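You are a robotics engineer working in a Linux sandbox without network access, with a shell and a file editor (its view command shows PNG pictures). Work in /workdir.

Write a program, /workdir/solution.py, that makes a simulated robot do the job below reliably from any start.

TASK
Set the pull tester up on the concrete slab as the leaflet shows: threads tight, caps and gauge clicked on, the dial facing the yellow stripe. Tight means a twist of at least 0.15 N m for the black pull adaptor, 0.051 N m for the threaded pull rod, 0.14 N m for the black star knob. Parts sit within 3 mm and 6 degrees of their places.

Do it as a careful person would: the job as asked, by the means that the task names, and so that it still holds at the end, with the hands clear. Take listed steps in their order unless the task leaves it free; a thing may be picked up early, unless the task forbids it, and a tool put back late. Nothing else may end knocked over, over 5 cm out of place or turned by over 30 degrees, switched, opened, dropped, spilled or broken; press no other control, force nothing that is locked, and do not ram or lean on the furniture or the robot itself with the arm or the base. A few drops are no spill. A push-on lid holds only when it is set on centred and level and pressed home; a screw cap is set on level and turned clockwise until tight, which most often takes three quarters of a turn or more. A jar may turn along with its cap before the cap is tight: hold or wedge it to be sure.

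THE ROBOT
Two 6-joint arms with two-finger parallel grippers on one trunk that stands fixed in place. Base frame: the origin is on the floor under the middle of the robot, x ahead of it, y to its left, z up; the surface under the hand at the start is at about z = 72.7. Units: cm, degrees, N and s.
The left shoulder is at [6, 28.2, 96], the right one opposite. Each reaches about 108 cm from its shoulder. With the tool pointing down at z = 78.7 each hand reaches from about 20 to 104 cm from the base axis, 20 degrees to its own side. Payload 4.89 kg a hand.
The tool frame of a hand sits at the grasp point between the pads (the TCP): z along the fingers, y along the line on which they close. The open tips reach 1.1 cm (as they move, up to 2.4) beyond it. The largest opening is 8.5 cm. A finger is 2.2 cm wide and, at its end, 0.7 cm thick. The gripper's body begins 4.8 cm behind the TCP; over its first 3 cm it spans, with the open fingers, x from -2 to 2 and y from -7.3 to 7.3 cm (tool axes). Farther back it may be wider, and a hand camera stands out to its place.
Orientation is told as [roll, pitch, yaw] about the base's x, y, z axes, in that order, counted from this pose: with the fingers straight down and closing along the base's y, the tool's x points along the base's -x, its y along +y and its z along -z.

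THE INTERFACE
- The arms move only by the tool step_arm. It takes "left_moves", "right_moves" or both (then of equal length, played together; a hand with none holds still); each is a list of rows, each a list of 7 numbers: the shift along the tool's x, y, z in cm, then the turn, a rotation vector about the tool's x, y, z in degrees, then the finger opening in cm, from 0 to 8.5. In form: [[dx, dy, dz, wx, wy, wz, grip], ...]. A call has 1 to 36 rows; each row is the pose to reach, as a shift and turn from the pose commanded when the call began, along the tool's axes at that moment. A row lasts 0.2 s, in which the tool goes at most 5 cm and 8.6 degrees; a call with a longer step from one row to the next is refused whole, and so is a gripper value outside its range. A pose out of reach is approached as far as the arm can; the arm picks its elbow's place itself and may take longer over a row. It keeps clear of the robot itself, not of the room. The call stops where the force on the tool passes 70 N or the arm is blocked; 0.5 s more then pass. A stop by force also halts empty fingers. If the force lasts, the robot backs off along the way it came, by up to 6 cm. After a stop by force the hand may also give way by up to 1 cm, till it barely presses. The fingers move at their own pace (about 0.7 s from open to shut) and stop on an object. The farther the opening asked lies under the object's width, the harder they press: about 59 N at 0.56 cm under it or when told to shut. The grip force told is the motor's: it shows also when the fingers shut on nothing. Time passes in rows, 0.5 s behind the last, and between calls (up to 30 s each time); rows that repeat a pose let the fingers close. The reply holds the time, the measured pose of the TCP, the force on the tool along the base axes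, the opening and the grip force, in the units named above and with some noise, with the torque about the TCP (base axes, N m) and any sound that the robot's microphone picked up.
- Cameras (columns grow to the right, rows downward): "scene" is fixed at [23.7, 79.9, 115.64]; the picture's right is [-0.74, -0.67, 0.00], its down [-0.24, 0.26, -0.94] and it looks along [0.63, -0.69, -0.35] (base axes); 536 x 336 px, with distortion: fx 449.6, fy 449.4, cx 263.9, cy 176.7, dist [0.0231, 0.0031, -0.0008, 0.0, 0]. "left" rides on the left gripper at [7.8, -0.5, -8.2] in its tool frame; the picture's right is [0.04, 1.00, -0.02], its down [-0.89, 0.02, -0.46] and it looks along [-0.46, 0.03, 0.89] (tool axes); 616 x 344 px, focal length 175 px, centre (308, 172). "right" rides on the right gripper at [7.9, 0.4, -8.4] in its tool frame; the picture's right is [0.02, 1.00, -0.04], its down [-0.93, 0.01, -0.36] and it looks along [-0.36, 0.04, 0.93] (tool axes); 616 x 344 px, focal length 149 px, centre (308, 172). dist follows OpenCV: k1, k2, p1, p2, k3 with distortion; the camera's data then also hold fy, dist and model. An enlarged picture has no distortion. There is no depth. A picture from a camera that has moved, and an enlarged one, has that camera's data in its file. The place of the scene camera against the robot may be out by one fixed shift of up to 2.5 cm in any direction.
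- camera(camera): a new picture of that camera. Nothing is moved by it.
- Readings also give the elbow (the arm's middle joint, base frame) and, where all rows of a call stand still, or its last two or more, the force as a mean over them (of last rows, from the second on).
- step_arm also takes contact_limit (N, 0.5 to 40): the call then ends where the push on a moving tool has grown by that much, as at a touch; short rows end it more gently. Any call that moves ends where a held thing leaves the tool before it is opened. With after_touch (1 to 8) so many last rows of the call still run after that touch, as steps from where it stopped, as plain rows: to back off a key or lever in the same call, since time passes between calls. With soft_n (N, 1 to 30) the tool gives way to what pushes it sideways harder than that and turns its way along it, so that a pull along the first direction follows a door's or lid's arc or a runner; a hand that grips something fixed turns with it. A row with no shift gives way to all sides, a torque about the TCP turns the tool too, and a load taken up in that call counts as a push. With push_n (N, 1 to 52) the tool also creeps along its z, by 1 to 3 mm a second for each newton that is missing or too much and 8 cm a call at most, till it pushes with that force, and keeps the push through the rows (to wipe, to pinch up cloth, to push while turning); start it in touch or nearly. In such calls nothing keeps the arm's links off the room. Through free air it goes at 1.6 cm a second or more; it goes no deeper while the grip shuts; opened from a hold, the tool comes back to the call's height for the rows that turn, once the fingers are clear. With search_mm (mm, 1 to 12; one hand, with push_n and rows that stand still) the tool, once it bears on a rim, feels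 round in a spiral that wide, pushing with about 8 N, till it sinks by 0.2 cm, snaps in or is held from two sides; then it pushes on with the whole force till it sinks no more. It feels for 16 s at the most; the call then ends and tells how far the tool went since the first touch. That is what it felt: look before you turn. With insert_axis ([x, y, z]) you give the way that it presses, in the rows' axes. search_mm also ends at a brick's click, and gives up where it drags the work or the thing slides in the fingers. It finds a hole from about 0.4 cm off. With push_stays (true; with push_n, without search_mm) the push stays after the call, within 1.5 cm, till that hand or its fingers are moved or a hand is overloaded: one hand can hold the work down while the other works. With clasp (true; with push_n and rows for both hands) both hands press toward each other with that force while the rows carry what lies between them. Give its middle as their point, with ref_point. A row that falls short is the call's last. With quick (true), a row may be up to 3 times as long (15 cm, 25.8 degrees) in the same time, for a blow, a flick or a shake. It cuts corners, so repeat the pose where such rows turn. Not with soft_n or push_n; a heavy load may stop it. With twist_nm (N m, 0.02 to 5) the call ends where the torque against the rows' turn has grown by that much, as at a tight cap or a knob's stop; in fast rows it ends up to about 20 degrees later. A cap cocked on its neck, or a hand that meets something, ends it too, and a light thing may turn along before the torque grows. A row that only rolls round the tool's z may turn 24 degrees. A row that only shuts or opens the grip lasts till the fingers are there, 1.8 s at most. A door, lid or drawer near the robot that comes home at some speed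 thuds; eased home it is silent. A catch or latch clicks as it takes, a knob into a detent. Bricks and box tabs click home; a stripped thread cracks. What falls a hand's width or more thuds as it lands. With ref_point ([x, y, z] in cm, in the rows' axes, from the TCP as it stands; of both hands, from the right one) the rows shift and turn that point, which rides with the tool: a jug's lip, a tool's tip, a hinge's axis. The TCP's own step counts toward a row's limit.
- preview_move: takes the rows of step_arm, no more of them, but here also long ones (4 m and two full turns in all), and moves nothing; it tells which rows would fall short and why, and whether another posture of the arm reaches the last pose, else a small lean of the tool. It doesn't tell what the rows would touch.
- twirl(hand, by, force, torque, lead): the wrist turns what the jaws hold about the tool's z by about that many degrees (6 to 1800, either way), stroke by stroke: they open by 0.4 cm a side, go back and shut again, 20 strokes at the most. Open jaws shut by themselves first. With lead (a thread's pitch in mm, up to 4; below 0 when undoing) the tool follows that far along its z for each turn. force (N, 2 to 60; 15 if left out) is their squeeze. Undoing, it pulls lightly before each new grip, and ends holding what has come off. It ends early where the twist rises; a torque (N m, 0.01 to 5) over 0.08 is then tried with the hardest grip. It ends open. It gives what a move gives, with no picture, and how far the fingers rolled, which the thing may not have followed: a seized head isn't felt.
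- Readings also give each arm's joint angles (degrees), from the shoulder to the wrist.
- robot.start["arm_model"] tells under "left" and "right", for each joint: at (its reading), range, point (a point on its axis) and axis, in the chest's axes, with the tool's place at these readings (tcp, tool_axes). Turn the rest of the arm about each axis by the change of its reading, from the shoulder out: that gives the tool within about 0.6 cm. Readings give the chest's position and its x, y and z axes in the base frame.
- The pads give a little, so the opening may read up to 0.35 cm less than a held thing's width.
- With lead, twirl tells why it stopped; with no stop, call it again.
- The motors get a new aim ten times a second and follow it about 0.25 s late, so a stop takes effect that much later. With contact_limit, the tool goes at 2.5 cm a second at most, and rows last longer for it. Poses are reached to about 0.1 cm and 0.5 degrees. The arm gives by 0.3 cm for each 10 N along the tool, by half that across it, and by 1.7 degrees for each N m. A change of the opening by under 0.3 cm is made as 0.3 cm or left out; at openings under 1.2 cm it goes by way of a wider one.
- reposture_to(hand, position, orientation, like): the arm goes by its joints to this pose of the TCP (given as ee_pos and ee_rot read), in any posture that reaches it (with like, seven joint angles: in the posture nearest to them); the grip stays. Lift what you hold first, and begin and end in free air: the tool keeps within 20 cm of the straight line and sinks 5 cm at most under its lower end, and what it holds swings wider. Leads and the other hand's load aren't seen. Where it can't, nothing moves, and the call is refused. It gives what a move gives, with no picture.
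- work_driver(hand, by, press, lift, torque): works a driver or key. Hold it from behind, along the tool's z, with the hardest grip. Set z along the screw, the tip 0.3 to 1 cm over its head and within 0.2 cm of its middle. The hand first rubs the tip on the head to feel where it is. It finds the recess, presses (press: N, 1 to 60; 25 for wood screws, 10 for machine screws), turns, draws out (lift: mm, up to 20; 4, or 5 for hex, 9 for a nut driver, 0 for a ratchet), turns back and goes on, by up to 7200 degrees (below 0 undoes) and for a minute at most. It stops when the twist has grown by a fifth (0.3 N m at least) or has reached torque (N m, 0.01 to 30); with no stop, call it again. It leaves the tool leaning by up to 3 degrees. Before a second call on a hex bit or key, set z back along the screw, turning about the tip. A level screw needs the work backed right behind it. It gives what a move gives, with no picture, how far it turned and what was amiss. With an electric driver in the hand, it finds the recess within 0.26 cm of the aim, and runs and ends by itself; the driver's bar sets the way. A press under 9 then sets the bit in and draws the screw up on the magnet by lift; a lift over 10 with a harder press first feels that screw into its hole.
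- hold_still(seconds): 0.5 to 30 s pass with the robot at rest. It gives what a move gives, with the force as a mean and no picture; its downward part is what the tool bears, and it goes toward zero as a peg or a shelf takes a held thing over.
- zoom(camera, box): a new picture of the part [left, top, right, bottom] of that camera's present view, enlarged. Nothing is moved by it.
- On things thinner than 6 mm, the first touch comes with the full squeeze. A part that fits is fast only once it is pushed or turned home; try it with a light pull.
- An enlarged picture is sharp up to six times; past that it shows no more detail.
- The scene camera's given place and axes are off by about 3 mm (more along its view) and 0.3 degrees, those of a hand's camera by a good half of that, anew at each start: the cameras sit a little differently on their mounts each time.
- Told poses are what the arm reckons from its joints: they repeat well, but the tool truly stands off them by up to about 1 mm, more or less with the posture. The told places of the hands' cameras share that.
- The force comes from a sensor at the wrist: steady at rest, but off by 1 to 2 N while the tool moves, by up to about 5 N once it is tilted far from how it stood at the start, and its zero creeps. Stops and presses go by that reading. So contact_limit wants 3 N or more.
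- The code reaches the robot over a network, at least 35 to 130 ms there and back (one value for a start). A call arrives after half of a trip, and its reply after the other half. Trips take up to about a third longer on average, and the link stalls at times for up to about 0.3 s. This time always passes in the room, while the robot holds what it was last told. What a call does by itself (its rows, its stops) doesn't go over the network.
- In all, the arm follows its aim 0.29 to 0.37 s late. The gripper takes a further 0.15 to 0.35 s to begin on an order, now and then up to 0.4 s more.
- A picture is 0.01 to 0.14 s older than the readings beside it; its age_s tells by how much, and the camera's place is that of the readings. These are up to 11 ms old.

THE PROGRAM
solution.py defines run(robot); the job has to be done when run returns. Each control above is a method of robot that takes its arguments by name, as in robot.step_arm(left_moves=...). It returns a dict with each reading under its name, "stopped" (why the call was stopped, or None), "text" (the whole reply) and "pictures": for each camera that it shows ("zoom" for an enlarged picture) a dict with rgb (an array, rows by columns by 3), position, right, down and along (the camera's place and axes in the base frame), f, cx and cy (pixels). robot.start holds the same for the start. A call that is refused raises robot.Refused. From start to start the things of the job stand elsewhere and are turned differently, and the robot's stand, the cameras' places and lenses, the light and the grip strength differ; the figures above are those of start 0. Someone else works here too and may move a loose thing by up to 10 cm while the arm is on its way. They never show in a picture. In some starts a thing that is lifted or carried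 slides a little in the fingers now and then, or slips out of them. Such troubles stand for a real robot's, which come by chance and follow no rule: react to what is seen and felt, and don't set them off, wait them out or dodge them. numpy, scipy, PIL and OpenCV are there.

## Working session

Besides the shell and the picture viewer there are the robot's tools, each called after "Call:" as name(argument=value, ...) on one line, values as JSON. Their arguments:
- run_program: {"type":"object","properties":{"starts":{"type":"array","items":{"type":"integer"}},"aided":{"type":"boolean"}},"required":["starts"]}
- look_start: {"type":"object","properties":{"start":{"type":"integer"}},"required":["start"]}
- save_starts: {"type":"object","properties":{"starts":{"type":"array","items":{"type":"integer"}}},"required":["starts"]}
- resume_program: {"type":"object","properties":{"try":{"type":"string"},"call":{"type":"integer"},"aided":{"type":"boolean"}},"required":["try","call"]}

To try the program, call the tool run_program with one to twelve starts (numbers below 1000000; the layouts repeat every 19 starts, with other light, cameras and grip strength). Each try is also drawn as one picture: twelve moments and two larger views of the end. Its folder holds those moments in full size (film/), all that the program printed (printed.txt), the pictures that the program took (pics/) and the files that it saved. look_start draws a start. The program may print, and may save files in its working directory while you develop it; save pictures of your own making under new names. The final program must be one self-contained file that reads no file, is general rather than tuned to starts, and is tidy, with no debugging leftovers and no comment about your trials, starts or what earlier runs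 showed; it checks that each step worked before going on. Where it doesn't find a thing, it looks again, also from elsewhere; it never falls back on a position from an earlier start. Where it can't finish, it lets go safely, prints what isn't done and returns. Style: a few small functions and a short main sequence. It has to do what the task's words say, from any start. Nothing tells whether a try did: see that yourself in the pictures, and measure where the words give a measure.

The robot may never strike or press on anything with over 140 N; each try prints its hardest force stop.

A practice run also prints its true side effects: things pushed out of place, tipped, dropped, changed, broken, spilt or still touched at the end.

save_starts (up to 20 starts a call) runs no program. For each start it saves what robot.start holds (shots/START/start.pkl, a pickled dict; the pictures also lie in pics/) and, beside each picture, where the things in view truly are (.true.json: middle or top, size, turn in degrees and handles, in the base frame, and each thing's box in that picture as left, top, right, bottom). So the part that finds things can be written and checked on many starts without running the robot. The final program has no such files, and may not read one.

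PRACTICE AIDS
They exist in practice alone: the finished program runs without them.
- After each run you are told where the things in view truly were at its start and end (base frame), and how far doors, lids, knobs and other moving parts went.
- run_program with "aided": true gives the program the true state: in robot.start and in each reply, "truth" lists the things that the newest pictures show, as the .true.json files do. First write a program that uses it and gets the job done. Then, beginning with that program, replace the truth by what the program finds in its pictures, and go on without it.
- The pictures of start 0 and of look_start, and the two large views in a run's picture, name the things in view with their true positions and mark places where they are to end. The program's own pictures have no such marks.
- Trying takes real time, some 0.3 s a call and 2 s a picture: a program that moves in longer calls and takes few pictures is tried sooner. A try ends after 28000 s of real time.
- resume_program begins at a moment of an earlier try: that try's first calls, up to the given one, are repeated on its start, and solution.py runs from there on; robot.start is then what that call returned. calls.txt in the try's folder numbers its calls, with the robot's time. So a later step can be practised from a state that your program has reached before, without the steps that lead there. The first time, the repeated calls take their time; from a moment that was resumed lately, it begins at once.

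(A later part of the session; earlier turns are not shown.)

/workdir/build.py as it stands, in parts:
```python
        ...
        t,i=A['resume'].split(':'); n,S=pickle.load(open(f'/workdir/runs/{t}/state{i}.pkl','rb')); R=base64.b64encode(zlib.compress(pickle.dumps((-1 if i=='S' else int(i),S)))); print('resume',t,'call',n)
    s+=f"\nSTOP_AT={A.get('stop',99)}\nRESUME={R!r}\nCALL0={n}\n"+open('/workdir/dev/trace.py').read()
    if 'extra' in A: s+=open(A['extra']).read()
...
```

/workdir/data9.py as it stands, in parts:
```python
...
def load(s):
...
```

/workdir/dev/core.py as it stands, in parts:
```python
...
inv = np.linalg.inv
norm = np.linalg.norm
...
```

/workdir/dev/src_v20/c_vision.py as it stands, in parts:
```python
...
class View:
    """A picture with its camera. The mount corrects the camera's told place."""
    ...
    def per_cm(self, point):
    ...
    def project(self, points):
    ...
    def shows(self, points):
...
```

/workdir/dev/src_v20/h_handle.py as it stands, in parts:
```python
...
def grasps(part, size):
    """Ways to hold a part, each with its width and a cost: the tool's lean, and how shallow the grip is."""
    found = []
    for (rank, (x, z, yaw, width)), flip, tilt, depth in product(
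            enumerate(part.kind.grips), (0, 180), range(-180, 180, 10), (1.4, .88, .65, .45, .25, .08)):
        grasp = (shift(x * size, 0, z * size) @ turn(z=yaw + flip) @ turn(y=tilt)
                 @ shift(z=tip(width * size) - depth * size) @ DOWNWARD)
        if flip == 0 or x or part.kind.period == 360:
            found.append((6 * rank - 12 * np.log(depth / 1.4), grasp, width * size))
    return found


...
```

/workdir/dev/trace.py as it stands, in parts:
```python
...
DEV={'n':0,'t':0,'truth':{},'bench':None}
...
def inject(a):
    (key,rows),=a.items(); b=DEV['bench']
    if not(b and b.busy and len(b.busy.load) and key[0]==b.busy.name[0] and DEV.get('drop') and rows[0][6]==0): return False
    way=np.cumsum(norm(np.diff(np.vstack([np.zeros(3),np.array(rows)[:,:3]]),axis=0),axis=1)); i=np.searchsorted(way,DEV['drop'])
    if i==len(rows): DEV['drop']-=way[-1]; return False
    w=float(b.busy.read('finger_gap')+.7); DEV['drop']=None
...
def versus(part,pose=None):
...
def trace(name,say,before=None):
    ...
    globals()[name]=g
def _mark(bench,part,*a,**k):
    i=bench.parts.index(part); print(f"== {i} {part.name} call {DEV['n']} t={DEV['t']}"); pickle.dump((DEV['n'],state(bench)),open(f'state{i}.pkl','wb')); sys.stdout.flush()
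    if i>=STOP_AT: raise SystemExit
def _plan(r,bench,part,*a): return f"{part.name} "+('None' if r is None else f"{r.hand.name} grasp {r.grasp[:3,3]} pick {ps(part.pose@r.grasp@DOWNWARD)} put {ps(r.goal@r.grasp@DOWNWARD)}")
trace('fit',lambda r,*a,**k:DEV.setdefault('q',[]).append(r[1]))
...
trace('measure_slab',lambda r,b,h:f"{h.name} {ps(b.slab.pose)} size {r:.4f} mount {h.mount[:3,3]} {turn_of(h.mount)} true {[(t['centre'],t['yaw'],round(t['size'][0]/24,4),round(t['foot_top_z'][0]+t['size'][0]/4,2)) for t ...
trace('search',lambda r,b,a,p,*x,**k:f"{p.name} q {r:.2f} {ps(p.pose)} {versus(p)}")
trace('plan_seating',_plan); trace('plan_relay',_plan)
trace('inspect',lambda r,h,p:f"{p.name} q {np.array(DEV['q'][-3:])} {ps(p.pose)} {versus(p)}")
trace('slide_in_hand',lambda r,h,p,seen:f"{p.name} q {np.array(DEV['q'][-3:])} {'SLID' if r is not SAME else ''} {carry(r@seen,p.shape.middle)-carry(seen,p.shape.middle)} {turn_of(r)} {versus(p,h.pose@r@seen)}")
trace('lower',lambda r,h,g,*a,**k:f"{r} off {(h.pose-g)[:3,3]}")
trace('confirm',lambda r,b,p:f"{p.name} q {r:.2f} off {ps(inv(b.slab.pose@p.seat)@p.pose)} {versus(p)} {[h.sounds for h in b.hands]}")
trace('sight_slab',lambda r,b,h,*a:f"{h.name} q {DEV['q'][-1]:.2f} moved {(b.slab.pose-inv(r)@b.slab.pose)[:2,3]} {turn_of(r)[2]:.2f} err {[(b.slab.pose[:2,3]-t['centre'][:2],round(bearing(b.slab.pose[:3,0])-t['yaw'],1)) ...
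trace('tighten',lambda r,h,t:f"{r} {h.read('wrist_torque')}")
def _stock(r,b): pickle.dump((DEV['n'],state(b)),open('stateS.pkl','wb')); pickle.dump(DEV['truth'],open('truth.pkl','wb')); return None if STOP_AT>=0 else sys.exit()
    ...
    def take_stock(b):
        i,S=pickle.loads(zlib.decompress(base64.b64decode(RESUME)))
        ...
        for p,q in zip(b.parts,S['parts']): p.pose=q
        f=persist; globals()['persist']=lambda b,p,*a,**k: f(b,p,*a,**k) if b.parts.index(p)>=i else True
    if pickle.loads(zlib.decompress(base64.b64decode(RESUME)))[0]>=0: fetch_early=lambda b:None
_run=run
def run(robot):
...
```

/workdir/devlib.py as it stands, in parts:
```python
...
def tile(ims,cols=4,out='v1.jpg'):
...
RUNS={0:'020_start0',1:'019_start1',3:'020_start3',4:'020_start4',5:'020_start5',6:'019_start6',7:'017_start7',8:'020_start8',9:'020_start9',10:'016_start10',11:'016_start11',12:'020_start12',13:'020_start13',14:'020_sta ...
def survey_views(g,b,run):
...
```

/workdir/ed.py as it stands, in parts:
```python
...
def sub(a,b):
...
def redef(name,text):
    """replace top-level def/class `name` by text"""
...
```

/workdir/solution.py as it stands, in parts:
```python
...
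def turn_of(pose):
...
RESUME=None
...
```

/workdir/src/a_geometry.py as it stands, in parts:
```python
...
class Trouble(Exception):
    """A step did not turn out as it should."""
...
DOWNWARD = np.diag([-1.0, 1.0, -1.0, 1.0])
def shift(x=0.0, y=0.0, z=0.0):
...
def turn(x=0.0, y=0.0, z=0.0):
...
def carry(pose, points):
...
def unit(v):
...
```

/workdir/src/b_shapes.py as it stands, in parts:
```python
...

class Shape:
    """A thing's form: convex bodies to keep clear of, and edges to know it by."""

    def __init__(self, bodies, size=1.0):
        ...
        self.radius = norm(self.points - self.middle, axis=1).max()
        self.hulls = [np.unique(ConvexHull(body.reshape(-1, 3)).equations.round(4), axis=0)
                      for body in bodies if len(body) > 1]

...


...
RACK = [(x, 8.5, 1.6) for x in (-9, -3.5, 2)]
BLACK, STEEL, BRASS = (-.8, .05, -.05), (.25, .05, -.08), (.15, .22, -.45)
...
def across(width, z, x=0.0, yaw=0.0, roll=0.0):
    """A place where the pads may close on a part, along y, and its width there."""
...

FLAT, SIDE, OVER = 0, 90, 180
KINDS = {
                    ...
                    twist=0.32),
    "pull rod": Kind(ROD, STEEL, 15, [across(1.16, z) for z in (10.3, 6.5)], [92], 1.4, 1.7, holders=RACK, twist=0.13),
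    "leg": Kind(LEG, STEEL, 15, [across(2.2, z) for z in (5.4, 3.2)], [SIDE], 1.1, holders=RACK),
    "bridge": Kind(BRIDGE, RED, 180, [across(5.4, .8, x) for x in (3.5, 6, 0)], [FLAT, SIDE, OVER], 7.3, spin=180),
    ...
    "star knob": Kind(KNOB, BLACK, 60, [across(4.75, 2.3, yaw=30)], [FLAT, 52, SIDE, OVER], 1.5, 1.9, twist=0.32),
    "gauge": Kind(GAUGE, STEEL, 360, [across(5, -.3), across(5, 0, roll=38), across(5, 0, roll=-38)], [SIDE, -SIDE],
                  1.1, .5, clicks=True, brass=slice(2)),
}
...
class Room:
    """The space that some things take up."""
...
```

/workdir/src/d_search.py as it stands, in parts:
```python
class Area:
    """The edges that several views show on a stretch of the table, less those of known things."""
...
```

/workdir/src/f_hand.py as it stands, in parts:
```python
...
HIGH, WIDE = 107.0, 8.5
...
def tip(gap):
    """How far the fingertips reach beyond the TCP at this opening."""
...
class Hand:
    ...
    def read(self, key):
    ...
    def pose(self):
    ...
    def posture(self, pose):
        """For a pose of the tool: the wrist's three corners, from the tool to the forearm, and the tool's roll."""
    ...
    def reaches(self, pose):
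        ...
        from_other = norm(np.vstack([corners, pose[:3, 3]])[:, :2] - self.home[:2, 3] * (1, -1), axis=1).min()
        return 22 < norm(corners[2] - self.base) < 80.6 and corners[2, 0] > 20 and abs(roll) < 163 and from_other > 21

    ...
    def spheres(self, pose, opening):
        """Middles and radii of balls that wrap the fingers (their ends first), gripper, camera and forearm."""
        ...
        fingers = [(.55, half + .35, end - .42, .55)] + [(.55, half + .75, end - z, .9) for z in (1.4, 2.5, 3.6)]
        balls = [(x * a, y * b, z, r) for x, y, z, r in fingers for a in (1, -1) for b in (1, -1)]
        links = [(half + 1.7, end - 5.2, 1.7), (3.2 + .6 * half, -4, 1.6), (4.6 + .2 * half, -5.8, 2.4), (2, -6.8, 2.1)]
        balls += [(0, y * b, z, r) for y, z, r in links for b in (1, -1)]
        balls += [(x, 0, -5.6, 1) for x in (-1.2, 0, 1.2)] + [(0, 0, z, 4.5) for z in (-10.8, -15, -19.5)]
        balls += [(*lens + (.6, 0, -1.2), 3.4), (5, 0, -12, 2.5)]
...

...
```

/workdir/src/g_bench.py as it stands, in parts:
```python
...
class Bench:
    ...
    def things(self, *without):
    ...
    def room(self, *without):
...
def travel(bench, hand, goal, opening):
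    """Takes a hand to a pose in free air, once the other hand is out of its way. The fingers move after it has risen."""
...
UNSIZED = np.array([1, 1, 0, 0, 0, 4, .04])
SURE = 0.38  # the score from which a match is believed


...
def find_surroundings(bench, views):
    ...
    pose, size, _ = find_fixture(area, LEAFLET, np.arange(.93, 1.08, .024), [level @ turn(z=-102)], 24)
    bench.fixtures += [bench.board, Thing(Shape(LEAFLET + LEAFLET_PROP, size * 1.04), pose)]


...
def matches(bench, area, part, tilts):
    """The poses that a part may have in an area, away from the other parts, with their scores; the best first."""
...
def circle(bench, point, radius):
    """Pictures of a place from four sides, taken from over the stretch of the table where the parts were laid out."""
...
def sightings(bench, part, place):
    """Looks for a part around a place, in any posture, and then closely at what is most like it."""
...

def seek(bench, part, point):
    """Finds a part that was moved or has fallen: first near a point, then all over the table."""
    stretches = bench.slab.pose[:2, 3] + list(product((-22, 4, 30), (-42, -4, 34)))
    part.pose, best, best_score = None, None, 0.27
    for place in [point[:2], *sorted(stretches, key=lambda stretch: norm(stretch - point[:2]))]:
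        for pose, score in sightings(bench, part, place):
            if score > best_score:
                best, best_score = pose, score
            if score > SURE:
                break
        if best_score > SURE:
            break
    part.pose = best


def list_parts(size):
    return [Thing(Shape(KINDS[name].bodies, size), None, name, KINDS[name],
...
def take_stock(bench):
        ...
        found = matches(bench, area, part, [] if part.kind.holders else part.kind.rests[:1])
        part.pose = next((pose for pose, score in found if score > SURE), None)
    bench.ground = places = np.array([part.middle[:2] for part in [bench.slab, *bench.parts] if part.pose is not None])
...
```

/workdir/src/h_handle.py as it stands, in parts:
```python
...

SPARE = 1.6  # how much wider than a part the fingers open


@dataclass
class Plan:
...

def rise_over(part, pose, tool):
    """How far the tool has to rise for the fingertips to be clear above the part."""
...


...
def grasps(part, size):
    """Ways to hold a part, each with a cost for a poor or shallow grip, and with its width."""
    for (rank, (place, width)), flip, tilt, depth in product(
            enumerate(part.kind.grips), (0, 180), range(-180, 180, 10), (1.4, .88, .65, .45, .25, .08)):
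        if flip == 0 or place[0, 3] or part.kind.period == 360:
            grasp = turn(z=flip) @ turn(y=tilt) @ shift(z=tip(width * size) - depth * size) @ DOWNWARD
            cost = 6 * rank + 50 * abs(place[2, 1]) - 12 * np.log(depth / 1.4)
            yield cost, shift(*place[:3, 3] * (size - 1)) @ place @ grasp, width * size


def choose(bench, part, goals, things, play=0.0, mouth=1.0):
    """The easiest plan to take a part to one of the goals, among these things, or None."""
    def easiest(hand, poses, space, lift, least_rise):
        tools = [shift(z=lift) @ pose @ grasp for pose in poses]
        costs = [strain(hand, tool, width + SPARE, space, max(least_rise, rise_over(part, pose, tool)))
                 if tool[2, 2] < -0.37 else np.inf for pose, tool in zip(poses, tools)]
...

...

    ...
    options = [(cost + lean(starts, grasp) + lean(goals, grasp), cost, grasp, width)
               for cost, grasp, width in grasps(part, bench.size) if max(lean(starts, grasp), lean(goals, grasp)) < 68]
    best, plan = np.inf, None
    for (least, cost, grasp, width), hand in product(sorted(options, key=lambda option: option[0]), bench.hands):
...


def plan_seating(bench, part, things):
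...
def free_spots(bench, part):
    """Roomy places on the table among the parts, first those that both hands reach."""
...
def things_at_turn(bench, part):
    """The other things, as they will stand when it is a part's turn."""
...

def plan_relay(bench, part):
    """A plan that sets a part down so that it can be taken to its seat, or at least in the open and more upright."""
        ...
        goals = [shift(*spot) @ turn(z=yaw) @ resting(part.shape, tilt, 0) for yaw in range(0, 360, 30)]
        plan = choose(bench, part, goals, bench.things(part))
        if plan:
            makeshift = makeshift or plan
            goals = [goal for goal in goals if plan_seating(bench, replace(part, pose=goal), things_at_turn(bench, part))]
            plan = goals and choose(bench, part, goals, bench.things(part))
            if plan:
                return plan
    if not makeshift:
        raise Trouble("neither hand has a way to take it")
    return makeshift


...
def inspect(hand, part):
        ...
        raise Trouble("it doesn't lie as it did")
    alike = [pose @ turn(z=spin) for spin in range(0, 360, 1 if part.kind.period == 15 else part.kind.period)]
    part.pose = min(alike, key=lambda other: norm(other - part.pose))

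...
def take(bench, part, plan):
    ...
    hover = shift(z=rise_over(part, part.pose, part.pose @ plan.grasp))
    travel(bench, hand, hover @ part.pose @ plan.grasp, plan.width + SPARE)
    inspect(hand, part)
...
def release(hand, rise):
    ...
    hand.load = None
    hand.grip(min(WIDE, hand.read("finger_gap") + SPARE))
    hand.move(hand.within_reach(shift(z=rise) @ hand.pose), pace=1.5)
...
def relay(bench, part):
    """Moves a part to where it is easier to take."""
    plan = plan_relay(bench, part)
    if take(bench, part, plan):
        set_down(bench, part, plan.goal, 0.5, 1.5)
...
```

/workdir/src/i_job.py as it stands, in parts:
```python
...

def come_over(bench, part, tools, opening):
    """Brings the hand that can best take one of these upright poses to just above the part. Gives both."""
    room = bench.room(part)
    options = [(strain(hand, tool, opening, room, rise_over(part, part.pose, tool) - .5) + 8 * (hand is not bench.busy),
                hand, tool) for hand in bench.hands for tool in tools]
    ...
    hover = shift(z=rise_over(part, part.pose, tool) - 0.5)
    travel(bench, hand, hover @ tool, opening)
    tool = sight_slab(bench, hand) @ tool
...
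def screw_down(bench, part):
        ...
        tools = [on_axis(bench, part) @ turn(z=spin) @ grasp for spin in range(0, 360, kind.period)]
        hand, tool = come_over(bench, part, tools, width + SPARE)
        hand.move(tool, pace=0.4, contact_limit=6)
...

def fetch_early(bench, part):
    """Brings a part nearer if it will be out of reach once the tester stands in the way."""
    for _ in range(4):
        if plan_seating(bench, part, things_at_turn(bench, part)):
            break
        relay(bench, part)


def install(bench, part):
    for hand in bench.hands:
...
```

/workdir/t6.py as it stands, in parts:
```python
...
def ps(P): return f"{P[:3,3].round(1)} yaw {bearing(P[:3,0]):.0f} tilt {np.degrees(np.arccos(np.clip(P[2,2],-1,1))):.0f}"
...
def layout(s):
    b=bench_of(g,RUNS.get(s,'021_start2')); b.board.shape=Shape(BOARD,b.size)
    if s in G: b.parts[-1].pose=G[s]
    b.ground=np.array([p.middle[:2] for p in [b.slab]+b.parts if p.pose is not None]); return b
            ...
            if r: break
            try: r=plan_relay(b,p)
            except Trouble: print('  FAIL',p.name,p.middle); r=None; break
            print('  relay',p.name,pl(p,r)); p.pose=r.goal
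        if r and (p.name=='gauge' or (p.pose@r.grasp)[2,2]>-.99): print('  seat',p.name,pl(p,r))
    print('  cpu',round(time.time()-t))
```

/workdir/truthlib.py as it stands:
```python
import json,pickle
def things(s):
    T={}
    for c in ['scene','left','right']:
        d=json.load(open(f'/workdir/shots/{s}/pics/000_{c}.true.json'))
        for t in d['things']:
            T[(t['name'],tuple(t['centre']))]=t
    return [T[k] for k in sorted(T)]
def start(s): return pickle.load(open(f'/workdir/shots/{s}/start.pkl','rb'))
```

```bash
cd /workdir && python3 - <<'E'
from ed import *
sub("6 * rank + 50 * abs(place[2, 1]) - 12","6 * rank - 12")
sub('''        self.hulls = [np.unique(ConvexHull(body.reshape(-1, 3)).equations.round(4), axis=0)
                      for body in bodies if len(body) > 1]''','''        self.hulls = [planes_around(body.reshape(-1, 3)) for body in bodies if len(body) > 1]''')
sub('''class Shape:''','''def planes_around(corners):
    """The planes of a convex body's faces, and some more that touch its edges and corners."""
    bevels = unit(np.array([way for way in product((-1, 0, 1), repeat=3) if any(way)]))
    normals = np.unique(np.vstack([ConvexHull(corners).equations[:, :3], bevels]).round(4), axis=0)
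    return np.c_[normals, -(corners @ normals.T).max(0)]


class Shape:''')
sub('''[across(5, -.3), across(5, 0, roll=38), across(5, 0, roll=-38)], [SIDE, -SIDE],
                  1.1, .5, clicks=True, brass=slice(2)),''','''[across(5, -.3), *(across(5, 0, roll=roll) for roll in (35, -35, 60, -60)),
                                      across(7.3, -1.15, roll=90)],
                  [SIDE, -SIDE], 1.1, .5, clicks=True, brass=slice(2)),''')
sub("abs(roll) < 163","abs(roll) < 170")
sub('''SPARE = 1.6  # how much wider than a part the fingers open


''','')
sub('''def rise_over(''','''def ajar(width):
    """The opening with which the fingers pass a part of this width."""
    return min(WIDE, width + 1.6)


def rise_over(''')
redef('strain','''
def strain(hand, tool, width, room, rise):
    """How awkward a pose of the tool is: infinite where the arm can't take it or would touch something."""
    lean, opening = np.degrees(np.arccos(np.clip(-tool[2, 2], -1, 1))), width and ajar(width)
    if lean > 68 or not (hand.reaches(tool) and hand.reaches(shift(z=rise) @ tool)):
        return np.inf
    gaps = room.gaps(*hand.spheres(tool @ shift(z=tip(width) - tip(opening)), opening))
    corners, roll = hand.posture(tool)
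    cramped = 8 * max(0, 0.45 - gaps[4:].min()) + 4 * max(0, 2 - gaps[16:].min()) + max(0, abs(roll) - 160)
    return np.inf if gaps.min() < 0 else lean + abs(roll) / 20 + norm(corners[2] - hand.base) / 8 + cramped
''')
sub("strain(hand, tool, width + SPARE, space,","strain(hand, tool, width, space,")
sub("plan.grasp, plan.width + SPARE)","plan.grasp, ajar(plan.width))")
sub('''min(WIDE, hand.read("finger_gap") + SPARE)''','''ajar(hand.read("finger_gap"))''')
sub("def come_over(bench, part, tools, opening):","def come_over(bench, part, tools, width):")
sub("strain(hand, tool, opening, room, rise_over","strain(hand, tool, width, room, rise_over")
sub("travel(bench, hand, hover @ tool, opening)","travel(bench, hand, hover @ tool, width and ajar(width))")
s=open('src/i_job.py').read().replace("tools, width + SPARE)","tools, width)"); open('src/i_job.py','w').write(s)
sub('''               for cost, grasp, width in grasps(part, bench.size) if max(lean(starts, grasp), lean(goals, grasp)) < 68]''','''               for cost, grasp, width in grasps(part, bench.size)
               if max(lean(starts, grasp), lean(goals, grasp)) < 68 and abs(goals[0, 2] @ grasp[:, 1]) < 0.55]''')
sub("def plan_relay(bench, part):","def plan_relay(bench, part, things):")
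sub("        plan = choose(bench, part, goals, bench.things(part))\n        if plan:","        plan = choose(bench, part, goals, things)\n        if plan:")
sub("plan = goals and choose(bench, part, goals, bench.things(part))","plan = goals and choose(bench, part, goals, things)")
sub('''    if not makeshift:
        raise Trouble("neither hand has a way to take it")
''','')
sub('''    plan = plan_relay(bench, part)
''','''    plan = plan_relay(bench, part, bench.things(part))
    if not plan:
        raise Trouble("neither hand has a way to take it")
''')
redef('fetch_early','''
def fetch_early(bench, part):
    """Brings a part nearer if it will be out of reach once the tester stands in the way."""
    later = things_at_turn(bench, part)
    for _ in range(4):
        if plan_seating(bench, part, later) or plan_relay(bench, part, later):
            break
        relay(bench, part)
''')
E
grep -n SPARE src/*.py
python3 - <<'E'
s=open('/workdir/t6.py').read()
s=s.replace('''            try: r=plan_relay(b,p)
            except Trouble: print('  FAIL',p.name,p.middle); r=None; break
''','''            r=plan_relay(b,p,things_at_turn(b,p))
            if not r: r=plan_relay(b,p,b.things(p)); print('  EARLY')
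            if not r: print('  FAIL',p.name,p.middle); break
''').replace("(p.name=='gauge' or (p.pose@r.grasp)[2,2]>-.99)","(k or p.name!='gauge' and (p.pose@r.grasp)[2,2]>-.9)")
open('/workdir/t6.py','w').write(s)
E
export OMP_NUM_THREADS=1 OPENBLAS_NUM_THREADS=1; (python3 t6.py 0 1 2 3 4 5 6 7 8 > o1 2>&1 & python3 t6.py 9 10 11 12 13 14 15 16 17 18 > o2 2>&1; wait); cat o1 o2 | tr '\n' '~' | sed -E 's/-- ([0-9]+) [^~]*~  cpu [0-9]+~/\1 /g' | tr '~' '\n'
```

```text
-- 0 [85.   8.4 78.8] yaw -84 tilt 0
  seat adaptor right w1.9 pick [96.8 -5.6 76.6] yaw 156 tilt 30 put [85.1  7.5 82.7] yaw -84 tilt 30 y.z 0.0
  seat leg right w2.2 pick [ 92.  -19.9  80.6] yaw -77 tilt 30 put [83.9 15.4 85.2] yaw 171 tilt 30 y.z 0.0
  EARLY
  FAIL cap [105.631   6.68   73.543]
  relay gauge right w5.1 pick [104.9 -13.5  75. ] yaw -135 tilt 40 put [66.3  2.9 75. ] yaw 120 tilt 40 y.z 0.9
  seat gauge left w5.1 pick [66.5  2.  75. ] yaw 180 tilt 30 put [77.7  8.3 94.6] yaw -24 tilt 60 y.z 0.0
  cpu 9
1 -- 2 [67.3 10.7 79.4] yaw -65 tilt 0
  relay gauge right w5.4 pick [ 69.  -40.6  75.1] yaw 24 tilt 0 put [49.2  1.5 75.1] yaw 30 tilt 0 y.z 0.0
  seat gauge left w5.4 pick [48.7  1.2 75.2] yaw -150 tilt 30 put [60.3  8.3 95.9] yaw -20 tilt 60 y.z 0.0
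  cpu 4
3 4 -- 5 [69.2  9.2 78.7] yaw -112 tilt 0
  relay gauge right w4.6 pick [ 72.3 -37.1  75.5] yaw -40 tilt 0 put [82.4 -2.7 75.5] yaw -60 tilt 0 y.z 0.0
  seat gauge right w4.6 pick [82.8 -3.3 75.5] yaw -60 tilt 30 put [62.6 10.8 93.2] yaw 23 tilt 60 y.z 0.0
  cpu 3
-- 6 [66.1  4.5 80. ] yaw -84 tilt 0
  relay gauge right w5.3 pick [ 62.1 -42.5  75.8] yaw -44 tilt 0 put [47.4  6.9 75.8] yaw 25 tilt 0 y.z 0.6
  seat gauge left w5.3 pick [47.2  6.7 75.9] yaw -120 tilt 30 put [58.5  4.3 96.5] yaw -24 tilt 60 y.z 0.0
  cpu 4
7 8 -- 9 [84.2  6.1 79.1] yaw -76 tilt 0
  relay gauge right w5.4 pick [ 98.6 -22.4  74.8] yaw -147 tilt 10 put [69.4 -4.4 74.8] yaw 30 tilt 10 y.z 0.0
  seat gauge left w5.4 pick [68.7 -4.8 74.9] yaw -150 tilt 30 put [76.6  4.7 95.6] yaw -16 tilt 60 y.z 0.0
  cpu 6
-- 10 [73.5 15.4 79.9] yaw -73 tilt 0
  relay gauge right w5.2 pick [ 79.1 -33.3  75.9] yaw 44 tilt 0 put [57.2  5.6 75.9] yaw 30 tilt 0 y.z 0.0
  seat gauge left w5.2 pick [56.7  5.2 76. ] yaw -150 tilt 30 put [66.2 13.8 95.8] yaw -13 tilt 60 y.z 0.0
  cpu 5
-- 11 [43.6  9.5 78.3] yaw -99 tilt 0
  relay cap right w2.1 pick [ 34.9 -36.7  75.2] yaw -12 tilt 20 put [30.6 -7.7 75.2] yaw 30 tilt 20 y.z 0.0
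  seat cap left w2.1 pick [30.  -8.  75.1] yaw -45 tilt 0 put [44.6 15.8 88.8] yaw -54 tilt 0 y.z 0.0
  missing cap
  relay gauge right w4.7 pick [ 28.  -27.4  75.1] yaw 54 tilt 20 put [57.   1.1 75.1] yaw 25 tilt 20 y.z 0.6
  seat gauge left w4.7 pick [56.8  1.3 75. ] yaw 60 tilt 30 put [36.6 10.2 92.9] yaw 6 tilt 60 y.z 0.0
  cpu 7
-- 12 [46.2  1.4 78.7] yaw -93 tilt 0
  seat cap right w2.3 pick [ 24.9 -41.   74.7] yaw -0 tilt 40 put [47.6  9.5 90.2] yaw 42 tilt 40 y.z 0.0
  relay gauge right w5.3 pick [ 34.2 -22.8  75.5] yaw 62 tilt 10 put [27.4 -8.4 74.5] yaw 30 tilt 10 y.z 0.0
  seat gauge left w5.3 pick [26.7 -8.8 74.6] yaw -150 tilt 30 put [38.7  2.3 95. ] yaw -33 tilt 60 y.z 0.0
  cpu 3
-- 13 [76.2  7.2 80. ] yaw -92 tilt 0
  EARLY
  relay gauge left w5.3 pick [91.2  1.9 76.5] yaw -6 tilt 10 put [59.7 15.1 76.4] yaw 30 tilt 10 y.z 0.9
  seat gauge left w5.3 pick [60.  15.9 76.4] yaw 90 tilt 30 put [68.1  7.9 96.7] yaw -17 tilt 60 y.z 0.0
  cpu 6
14 15 16 17 18 
```

```bash
cd /workdir && cat > t7.py <<'E'
from t6 import *
b=layout(0)
for p in (b.parts[7],):
    room=Room(b.things(p)); out=[]; w=p.kind.grips[0][1]*b.size
    c=p.middle; h=b.hands[0]
    for head in range(-45,15,5):
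      for flip in (0,180):
          for lean in range(35,60,5):
            T=shift(*c)@turn(z=head)@turn(y=-lean)@turn(z=flip)@shift(z=tip(w)-.08)@DOWNWARD
            co,roll=h.posture(T); R=norm(co[2]-h.base); S=h.spheres(T,w+1.6); gp=room.gaps(*S)[16:]; i=16+int(gp.argmin())
            who=np.argmin([Room([t]).gaps(S[0][i:i+1])[0] for t in b.things()])
            if R<81.3 and abs(roll)<174 and gp.min()>-.8: print(head,flip,lean,'R',round(R,1),'roll',round(roll),round(float(gp.min()),1),i,who,S[0][i].round())
E
python3 t7.py
```

```text
-30 180 45 R 79.7 roll 164 -0.8 21 3 [103.  14.  79.]
-25 180 40 R 80.5 roll 168 -0.4 21 3 [103.  13.  80.]
-25 180 45 R 79.6 roll 169 -0.2 21 3 [103.  14.  79.]
-20 180 40 R 80.4 roll 173 0.1 21 3 [102.  13.  80.]
-20 180 45 R 79.6 roll 173 0.3 21 3 [102.  13.  79.]
-5 180 40 R 81.1 roll -173 1.2 27 0 [97.  7. 84.]
-5 180 45 R 80.3 roll -174 0.1 27 0 [96.  7. 83.]
0 180 45 R 80.8 roll -169 0.0 27 0 [96.  7. 83.]
```

```bash
cd /workdir && python3 - <<'E'
from ed import *
import re
s=open('src/b_shapes.py').read()
s=re.sub(r'(STEEL|BLACK), 15, ',r'\1, ROUND, ',s).replace("FLAT, SIDE, OVER = 0, 90, 180","ROUND, FLAT, SIDE, OVER = 5, 0, 90, 180")
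s=s.replace("[92], 1.4, 1.7, holders=RACK, twist=0.13)","[92], 1.4, 1.7, holders=RACK,\n                     twist=0.13)")
open('src/b_shapes.py','w').write(s)
sub("part.kind.period == 15","part.kind.period == ROUND")
sub("size * 1.04","size * 1.01")
sub("range(-180, 180, 10)","range(-180, 180, 5)")
E
export OMP_NUM_THREADS=1 OPENBLAS_NUM_THREADS=1; (python3 t6.py 0 2 > o1 2>&1 & python3 t6.py 11 13 > o2 2>&1; wait); cat o1 o2
cat > t8.py <<'E'
from t6 import *
import truthlib
cv2.setNumThreads(1)
for s in map(int,sys.argv[1:]):
    b=layout(s); old=[p.pose for p in b.parts]; V=survey_views(g,b,RUNS.get(s,'021_start2')); b.parts=list_parts(b.size); t=time.time(); b.fixtures=b.fixtures[:4]
    area=Area(V,np.array([65,0,b.table]),(48,66)); T=truthlib.things(s); o=[]
    for p in sorted(b.parts,key=lambda p:-p.shape.radius):
        f=matches(b,area,p,[] if p.kind.holders else p.kind.rests[:1]); p.pose=f[0][0] if f[0][1]>SURE else None
        m=carry(f[0][0],p.shape.middle); d=min([norm(m-carry(q,p.shape.middle)) for q,n in zip(old,b.parts) if n.name==p.name and q is not None]+[99])
        nxt=[q for P,q in f if min([norm(carry(P,p.shape.middle)-carry(q,p.shape.middle)) for q,n in zip(old,b.parts) if n.name==p.name and q is not None]+[99])>3][:1]
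        if d>.3 or f[0][1]<.48 or nxt and nxt[0]>.3: o.append(f"{p.name} q{f[0][1]:.2f} d{d:.1f} next{np.round(nxt,2)}")
    print(s,round(time.time()-t),o,flush=True)
E
(python3 t8.py 0 1 2 3 4 5 6 7 8 > o1 2>&1 & python3 t8.py 9 10 11 12 13 14 15 16 17 18 > o2 2>&1; wait); cat o1 o2
```

```text
-- 0 [85.   8.4 78.8] yaw -84 tilt 0
  EARLY
  FAIL cap [105.631   6.68   73.543]
  relay gauge right w5.1 pick [104.9 -13.5  75. ] yaw -135 tilt 40 put [66.3  2.9 75. ] yaw 120 tilt 40 y.z 0.9
  seat gauge left w5.1 pick [66.5  2.  75. ] yaw 180 tilt 30 put [77.7  8.3 94.6] yaw -24 tilt 60 y.z 0.0
  cpu 34
-- 2 [67.3 10.7 79.4] yaw -65 tilt 0
  relay gauge right w5.4 pick [ 69.  -40.6  75.1] yaw 24 tilt 0 put [49.2  1.5 75.1] yaw 30 tilt 0 y.z 0.0
  seat gauge left w5.4 pick [48.7  1.2 75.2] yaw -150 tilt 30 put [60.3  8.3 95.9] yaw -20 tilt 60 y.z 0.0
  cpu 9
-- 11 [43.6  9.5 78.3] yaw -99 tilt 0
  relay cap right w2.1 pick [ 34.7 -36.7  75.3] yaw -17 tilt 15 put [30.4 -7.7 75.3] yaw 30 tilt 15 y.z 0.0
  seat cap left w2.1 pick [30.  -8.  75.1] yaw -50 tilt 0 put [44.6 15.8 88.8] yaw -54 tilt 0 y.z 0.0
  missing cap
  relay gauge right w4.7 pick [ 28.  -27.4  75.1] yaw 54 tilt 20 put [57.   1.1 75.1] yaw 25 tilt 20 y.z 0.6
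  seat gauge left w4.7 pick [56.7  1.2 75. ] yaw 60 tilt 25 put [36.5 10.2 92.8] yaw 6 tilt 65 y.z 0.0
  cpu 19
-- 13 [76.2  7.2 80. ] yaw -92 tilt 0
  EARLY
  relay gauge left w5.3 pick [91.2  1.7 76. ] yaw -161 tilt 15 put [59.3 13.4 76. ] yaw -5 tilt 15 y.z 0.6
  seat gauge left w5.3 pick [58.7 13.2 75.9] yaw -150 tilt 30 put [68.6  7.7 96.3] yaw -17 tilt 60 y.z 0.0
  cpu 14
0 24 ['bridge q0.67 d0.0 next[0.37]', 'foot plate q0.60 d0.0 next[0.33]', 'adaptor q0.50 d0.0 next[0.38]', 'ball cage q0.65 d0.0 next[0.31]']
1 24 ['bridge q0.68 d0.0 next[0.34]', 'foot plate q0.68 d0.0 next[0.32]', 'leg q0.67 d0.0 next[0.31]', 'leg q0.62 d0.0 next[0.31]', 'adaptor q0.51 d0.0 next[0.35]', 'cap q0.75 d0.0 next[0.46]', 'cap q0.73 d0.0 next[0.46]']
2 26 ['bridge q0.68 d0.0 next[0.31]', 'foot plate q0.69 d0.0 next[0.34]', 'adaptor q0.52 d0.0 next[0.33]', 'cap q0.69 d0.0 next[0.47]', 'cap q0.69 d0.0 next[0.47]']
3 23 ['bridge q0.69 d0.0 next[0.33]', 'leg q0.54 d0.0 next[0.4]', 'leg q0.52 d0.0 next[0.4]', 'adaptor q0.48 d0.0 next[0.36]']
4 25 ['bridge q0.72 d0.0 next[0.33]', 'foot plate q0.75 d0.0 next[0.37]', 'adaptor q0.57 d0.0 next[0.38]']
5 22 ['bridge q0.62 d0.0 next[0.35]', 'adaptor q0.53 d0.0 next[0.36]']
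6 25 ['bridge q0.68 d0.0 next[0.33]', 'foot plate q0.67 d0.0 next[0.34]', 'adaptor q0.46 d0.0 next[0.34]', 'cap q0.68 d0.0 next[0.44]', 'cap q0.61 d0.0 next[0.44]']
7 24 ['bridge q0.72 d0.0 next[0.35]', 'foot plate q0.68 d0.0 next[0.37]', 'leg q0.62 d0.0 next[0.36]', 'leg q0.61 d0.0 next[0.36]', 'adaptor q0.52 d0.0 next[0.41]']
8 24 ['bridge q0.69 d0.0 next[0.35]', 'adaptor q0.56 d0.0 next[0.4]']
9 25 ['foot plate q0.66 d0.0 next[0.33]', 'adaptor q0.50 d0.0 next[0.34]', 'ball cage q0.72 d0.0 next[0.42]']
10 25 ['bridge q0.70 d0.0 next[0.34]', 'foot plate q0.71 d0.0 next[0.36]', 'adaptor q0.49 d0.0 next[0.35]', 'ball cage q0.67 d0.0 next[0.31]', 'cap q0.71 d0.0 next[0.33]', 'cap q0.67 d0.0 next[0.33]']
11 24 ['bridge q0.64 d0.0 next[0.34]', 'adaptor q0.51 d0.0 next[0.34]', 'ball cage q0.66 d0.0 next[0.32]', 'cap q0.69 d53.8 next[0.69]']
12 24 ['bridge q0.57 d0.0 next[0.35]', 'foot plate q0.62 d0.0 next[0.36]', 'adaptor q0.44 d0.0 next[0.33]']
13 25 ['bridge q0.73 d0.0 next[0.31]', 'foot plate q0.80 d0.0 next[0.37]', 'leg q0.62 d0.0 next[0.37]', 'leg q0.55 d0.0 next[0.37]', 'adaptor q0.53 d0.0 next[0.32]', 'cap q0.72 d0.0 next[0.31]', 'cap q0.68 d0.0 next[0.31]']
14 24 ['foot plate q0.63 d0.0 next[0.32]', 'leg q0.61 d0.0 next[0.31]', 'leg q0.59 d0.0 next[0.31]', 'adaptor q0.52 d0.0 next[0.38]']
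15 24 ['bridge q0.72 d0.0 next[0.34]', 'leg q0.57 d0.0 next[0.33]', 'leg q0.56 d0.0 next[0.33]', 'adaptor q0.50 d0.0 next[0.36]', 'cap q0.70 d0.0 next[0.35]', 'cap q0.62 d0.0 next[0.35]']
16 24 ['bridge q0.74 d0.0 next[0.35]', 'foot plate q0.76 d0.0 next[0.36]', 'adaptor q0.50 d0.0 next[0.33]', 'ball cage q0.65 d0.0 next[0.32]']
17 23 ['bridge q0.58 d0.0 next[0.33]', 'leg q0.62 d0.0 next[0.36]', 'leg q0.60 d0.0 next[0.36]', 'adaptor q0.51 d0.0 next[0.39]']
18 22 ['bridge q0.65 d0.0 next[0.33]', 'adaptor q0.50 d0.0 next[0.36]']
```

```bash
cd /workdir && python3 - <<'E'
from ed import *
redef('seek','''
def seek(bench, part, point):
    """Finds a part that was moved or has fallen: first near a point, then farther off as long as there is doubt."""
    stretches = bench.slab.pose[:2, 3] + list(product((-22, 4, 30), (-42, -4, 34)))
    best, best_score, enough = None, 0.27, 0.5
    for place in [point[:2], *sorted(stretches, key=lambda stretch: norm(stretch - point[:2]))]:
        for pose, score in sightings(bench, part, place):
            if score > best_score:
                best, best_score = pose, score
            if score > enough:
                break
        enough = max(enough - 0.04, 0.32)
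        if best_score > enough:
            break
    part.pose = best
''')
sub("SURE = 0.38  # the score from which a match is believed\n","")
sub("if score > SURE), None)","if score > 0.38), None)")
s=open('dev/trace.py').read()
s=s.replace("len(b.busy.load)","b.busy.load")
s=s.replace('''trace('search',lambda r,b,a,p,*x,**k:f"{p.name} q {r:.2f} {ps(p.pose)} {versus(p)}")''','''trace('matches',lambda r,b,a,p,*x,**k:f"{p.name} px{a.per_cm:.0f} "+(f"q {r[0][1]:.2f} {ps(r[0][0])} {versus(p,r[0][0])}" if r else 'none'))
trace('seek',lambda r,b,p,*a:f"{p.name} {ps(p.pose)} {versus(p)}")''')
a=s.index("trace('slide_in_hand'"); b=s.index("\n",a)
s=s[:a]+'''def _held(h): return next(p for p in DEV['bench'].parts if p.shape is h.load.shape)
trace('sight_load',lambda r,h:f"{_held(h).name} q {np.array(DEV['q'][-3:])} {'SLID' if r is not h.load.held else ''} {carry(r,h.load.shape.middle)-carry(h.load.held,h.load.shape.middle)} {turn_of(r@inv(h.load.held))} {versus(_held(h),h.pose@r)}")'''+s[b:]
s=s.replace('''{p.name} q {r:.2f} off''','''{p.name} q {max(DEV['q'][-(6 if p.kind.period in(36,60) else 1):]):.2f} off''')
s=s.replace('''trace('sight_slab',lambda r,b,h,*a:f"{h.name} q''','''trace('follow_slab',lambda r,b,*a:f"{b.busy.name} q''')
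s=s.replace("def _mark(bench,part,*a,**k):\n","def _mark(bench,part,act):\n    if act is not install: return\n")
s=s.replace("f(b,p,*a,**k) if b.parts.index(p)>=i else True","f(b,p,*a,**k) if b.parts.index(p)>=i and (i<0 or a[0] is install) else True")
s=s.replace("    if pickle.loads(zlib.decompress(base64.b64decode(RESUME)))[0]>=0: fetch_early=lambda b:None\n","")
s=s.replace("def _plan(r,bench,part,*a): return f","def _plan(r,bench,part,*a): return None if part not in bench.parts or sys._getframe(2).f_code.co_name=='fetch_early' else f")
s=s.replace("trace('tighten'","trace('put_back',lambda *a:'')\ntrace('tighten'")
open('dev/trace.py','w').write(s)
s=open('t6.py').read().replace("    if s in G:","    L=b.fixtures[3]; L.shape=Shape(L.shape.bodies,1.01/1.04)\n    if s in G:"); open('t6.py','w').write(s)
E
export OMP_NUM_THREADS=1 OPENBLAS_NUM_THREADS=1; python3 t6.py 0; python3 build.py; python3 -m pyflakes solution.py 2>&1 | head; grep -n "place\[2\]" -B3 -A8 src/i_job.py
```

```text
-- 0 [85.   8.4 78.8] yaw -84 tilt 0
  EARLY
  FAIL cap [105.631   6.68   73.543]
  relay gauge right w5.1 pick [104.9 -13.5  75. ] yaw -135 tilt 40 put [66.3  2.9 75. ] yaw 120 tilt 40 y.z 0.9
  seat gauge left w5.1 pick [66.5  2.  75. ] yaw 180 tilt 30 put [77.7  8.3 94.6] yaw -24 tilt 60 y.z 0.0
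  cpu 35
python3.13: No module named pyflakes
45-        hand.move(tool, pace=0.4, contact_limit=6)
46-    hand.load, place, tight = None, hand.pose[:3, 3], False
47-    for _ in range(24):
48:        place[2] = hand.pose[2, 3]
49-        hand.grip(1.16 * width + 0.7)
50-        hand.spin(-60 * ((105 - hand.roll) // 60), 20)
51-        hand.move(shift(*place) @ turn(z=hand.read("ee_rot")[2]) @ DOWNWARD)
52-        hand.grip(width - 0.15)
53-        tight = hand.spin(178, 5, pitch, twist_nm=0.45 * kind.twist) and tighten(hand, kind.twist)
54-        if tight:
55-            break
56-    part.pose = bench.slab.pose @ part.seat
```

```bash
cd /workdir && cat > t7.py <<'E'
from t6 import *
b=layout(0); p=b.parts[7]; room=Room(b.things()); out=[]; h=b.hands[0]
for c,G_,w in grasps(p,b.size):
  if -.85<(p.pose@G_)[2,2]<-.5:
    for sp in range(0,360,p.kind.period):
        T=p.pose@turn(z=sp)@G_
        if h.reaches(T):
            gp=room.gaps(*h.spheres(T@shift(z=tip(w)-tip(w+1.6)),w+1.6)); out.append((round(float(gp.min()),2),int(gp.argmin()),round(c),ps(T@DOWNWARD),round(h.posture(T)[1]),bool(h.reaches(shift(z=rise_over(p,p.pose,T))@T))))
for o in sorted(out)[::-1][:8]: print('  ',o)
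print(list(free_spots(b,p)))
E
python3 t7.py
```

```text
   (-0.17, 21, 34, '[104.3   7.3  75.2] yaw 154 tilt 40', 167, True)
   (-0.3, 21, 14, '[104.4   7.3  74.8] yaw 154 tilt 45', 168, True)
   (-0.3, 2, 9, '[104.6   7.2  74.7] yaw 154 tilt 45', 168, True)
   (-0.36, 21, 9, '[104.6   7.3  74.7] yaw 149 tilt 45', 164, True)
   (-0.38, 21, 21, '[104.3   7.3  75. ] yaw 154 tilt 45', 168, True)
   (-0.43, 21, 9, '[104.7   7.4  74.7] yaw 144 tilt 45', 159, True)
   (-0.44, 21, 34, '[104.2   7.4  75.1] yaw 154 tilt 45', 168, True)
   (-0.44, 21, 14, '[104.5   7.4  74.8] yaw 149 tilt 45', 164, True)
[array([68.  ,  2.  , 72.68]), array([68.  , 18.  , 72.68]), array([104.  ,   6.  ,  72.68])]
```

```bash
cd /workdir && ls runs/020_start3/pics | sed 's/^[0-9]*//' | sort | uniq -c; cat > t9.py <<'E'
from t6 import *
import truthlib
ims=[]
for s in range(0,38):
    S=truthlib.start(s)
    class R: start=S
    v=View(S['pictures']['scene'])
    for n in('left','right'):
        h=Hand(R,n); d=unit(v.eye-h.pose[:3,3]); face=abs(d@h.pose[:3,0])
        if face>.8 and v.shows(carry(h.pose,[[0,0,-12],[0,0,2]])).all() and len(ims)<4 and v.per_cm(h.pose[:3,3])>5:
            G=np.stack(np.broadcast_arrays(0.,np.linspace(-10,10,400)[None],np.linspace(-16,4,400)[:,None]),-1)
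            im=np.ascontiguousarray(np.uint8(np.clip(cv2.remap(v.rgb,np.float32(v.project(carry(h.pose,G))),None,cv2.INTER_CUBIC)*1.5,0,255)))
            c,r=h.spheres(h.pose,8.5); c=carry(inv(h.pose),c)
            for q,rr in list(zip(c,r))[:29]:
                if q[1]>=-.1: cv2.circle(im,(int((q[1]+10)*20),int((q[2]+16)*20)),int(rr*20),(0,255,0),1)
            for y,z in ((6.21,-8.75),(6.72,-4),(3.06,-8.4)): cv2.circle(im,(int((10-y)*20),int((z+16)*20)),12,(255,0,0),1)
            ims.append(im); print(s,n,face)
tile(ims,4)
E
python3 t9.py
```

```text
      1 _left.json
      1 _left.png
      1 _right.json
      1 _right.png
      1 _scene.json
      1 _scene.png
    123 _zoom.json
    123 _zoom.pngTraceback (most recent call last):
  File "/workdir/t9.py", line 18, in <module>
    tile(ims,4)
    ~~~~^^^^^^^
  File "/workdir/devlib.py", line 45, in tile
    ims=list(ims)+[0*ims[0]]*(-len(ims)%cols)
                     ~~~^^^
IndexError: list index out of range
```

View /workdir/v1.jpg

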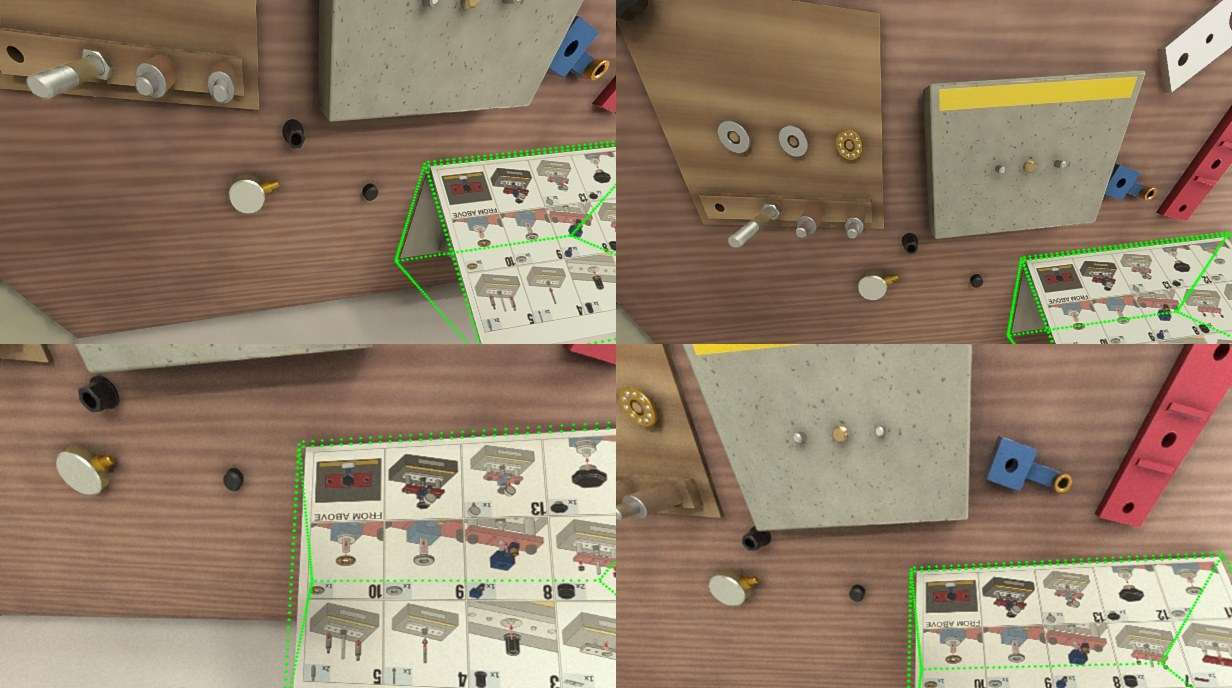

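```bash
cd /workdir && sed -i 's/face>.8 /face>.62 /' t9.py && python3 t9.py
```

```text
0 left 0.6719748714919396
22 left 0.6326582978583799
```

View /workdir/v1.jpg

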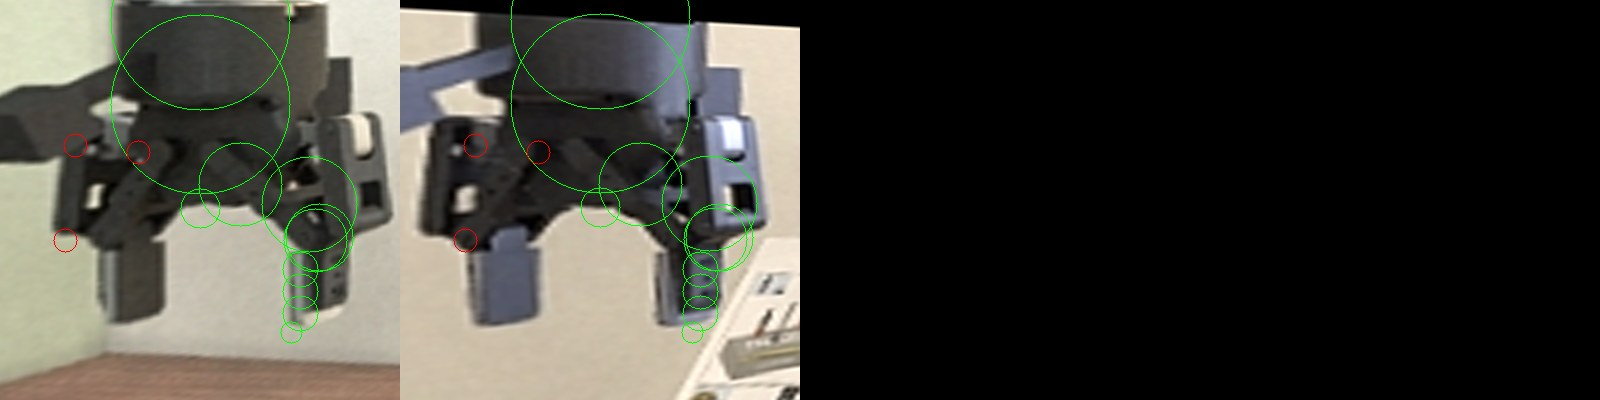

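```bash
cd /workdir && python3 - <<'E'
from ed import *
sub('''        balls = [(x * a, y * b, z, r) for x, y, z, r in fingers for a in (1, -1) for b in (1, -1)]
        links = [(half + 1.7, end - 5.2, 1.7), (3.2 + .6 * half, -4, 1.6), (4.6 + .2 * half, -5.8, 2.4), (2, -6.8, 2.1)]
        balls += [(0, y * b, z, r) for y, z, r in links for b in (1, -1)]
''','''        links = np.linspace((.7, half + 2.4, end - 5.1, 1), (.7, 5.6 + .15 * half, -6.4 - .55 * half, 1), 4)
        balls = [(x * a, y * b, z, r) for x, y, z, r in [*fingers, *links] for a in (1, -1) for b in (1, -1)]
        balls += [(0, y * b, z, r) for y, z, r in ((half + 1.4, end - 5.2, 1.7), (2, -6.8, 2.1)) for b in (1, -1)]
''')
E
python3 t7.py; python3 t6.py 0
```

```text
   (0.17, 2, 34, '[104.3   7.3  75.2] yaw 154 tilt 40', 167, True)
   (0.11, 2, 34, '[104.3   7.5  75.1] yaw 149 tilt 45', 164, True)
   (0.11, 2, 34, '[104.2   7.4  75.1] yaw 154 tilt 45', 168, True)
   (0.02, 27, 34, '[104.3   7.6  75.1] yaw 144 tilt 45', 159, True)
   (-0.01, 2, 21, '[104.4   7.6  75. ] yaw 144 tilt 45', 159, True)
   (-0.01, 2, 21, '[104.4   7.4  75. ] yaw 149 tilt 45', 164, True)
   (-0.01, 2, 21, '[104.3   7.3  75. ] yaw 154 tilt 45', 168, True)
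   (-0.13, 29, 34, '[104.4   7.7  75.1] yaw 139 tilt 45', 154, True)
[array([68.  ,  2.  , 72.68]), array([68.  , 18.  , 72.68]), array([104.  ,   6.  ,  72.68])]
-- 0 [85.   8.4 78.8] yaw -84 tilt 0
  EARLY
  relay cap left w2.2 pick [104.3   7.3  75.2] yaw 154 tilt 40 put [68.   0.5 75.2] yaw -90 tilt 40 y.z 0.0
  seat cap left w2.2 pick [67.8  2.1 75.4] yaw -20 tilt 5 put [85.6  1.6 90.3] yaw -39 tilt 5 y.z 0.0
  relay gauge right w5.1 pick [104.9 -13.5  75. ] yaw -135 tilt 40 put [68.1 10.1 75. ] yaw -120 tilt 40 y.z 0.9
  seat gauge left w5.1 pick [68.8 10.5 75.6] yaw -60 tilt 25 put [77.1  8.5 94.8] yaw -24 tilt 65 y.z 0.0
  cpu 52
```

```bash
cd /workdir && python3 - <<'E'
from ed import *
sub('''    cramped = 8 * max(0, 0.45 - gaps[4:].min()) + 4 * max(0, 2 - gaps[16:].min()) + max(0, abs(roll) - 160)
''','''    cramped = np.maximum([8 * (0.45 - gaps[4:].min()), 4 * (2 - gaps[16:].min()), abs(roll) - 160, lean - 55], 0).sum()
''')
E
python3 build.py; rm -rf dev/src_v22; cp -r src dev/src_v22
```

```text
(no output)
```

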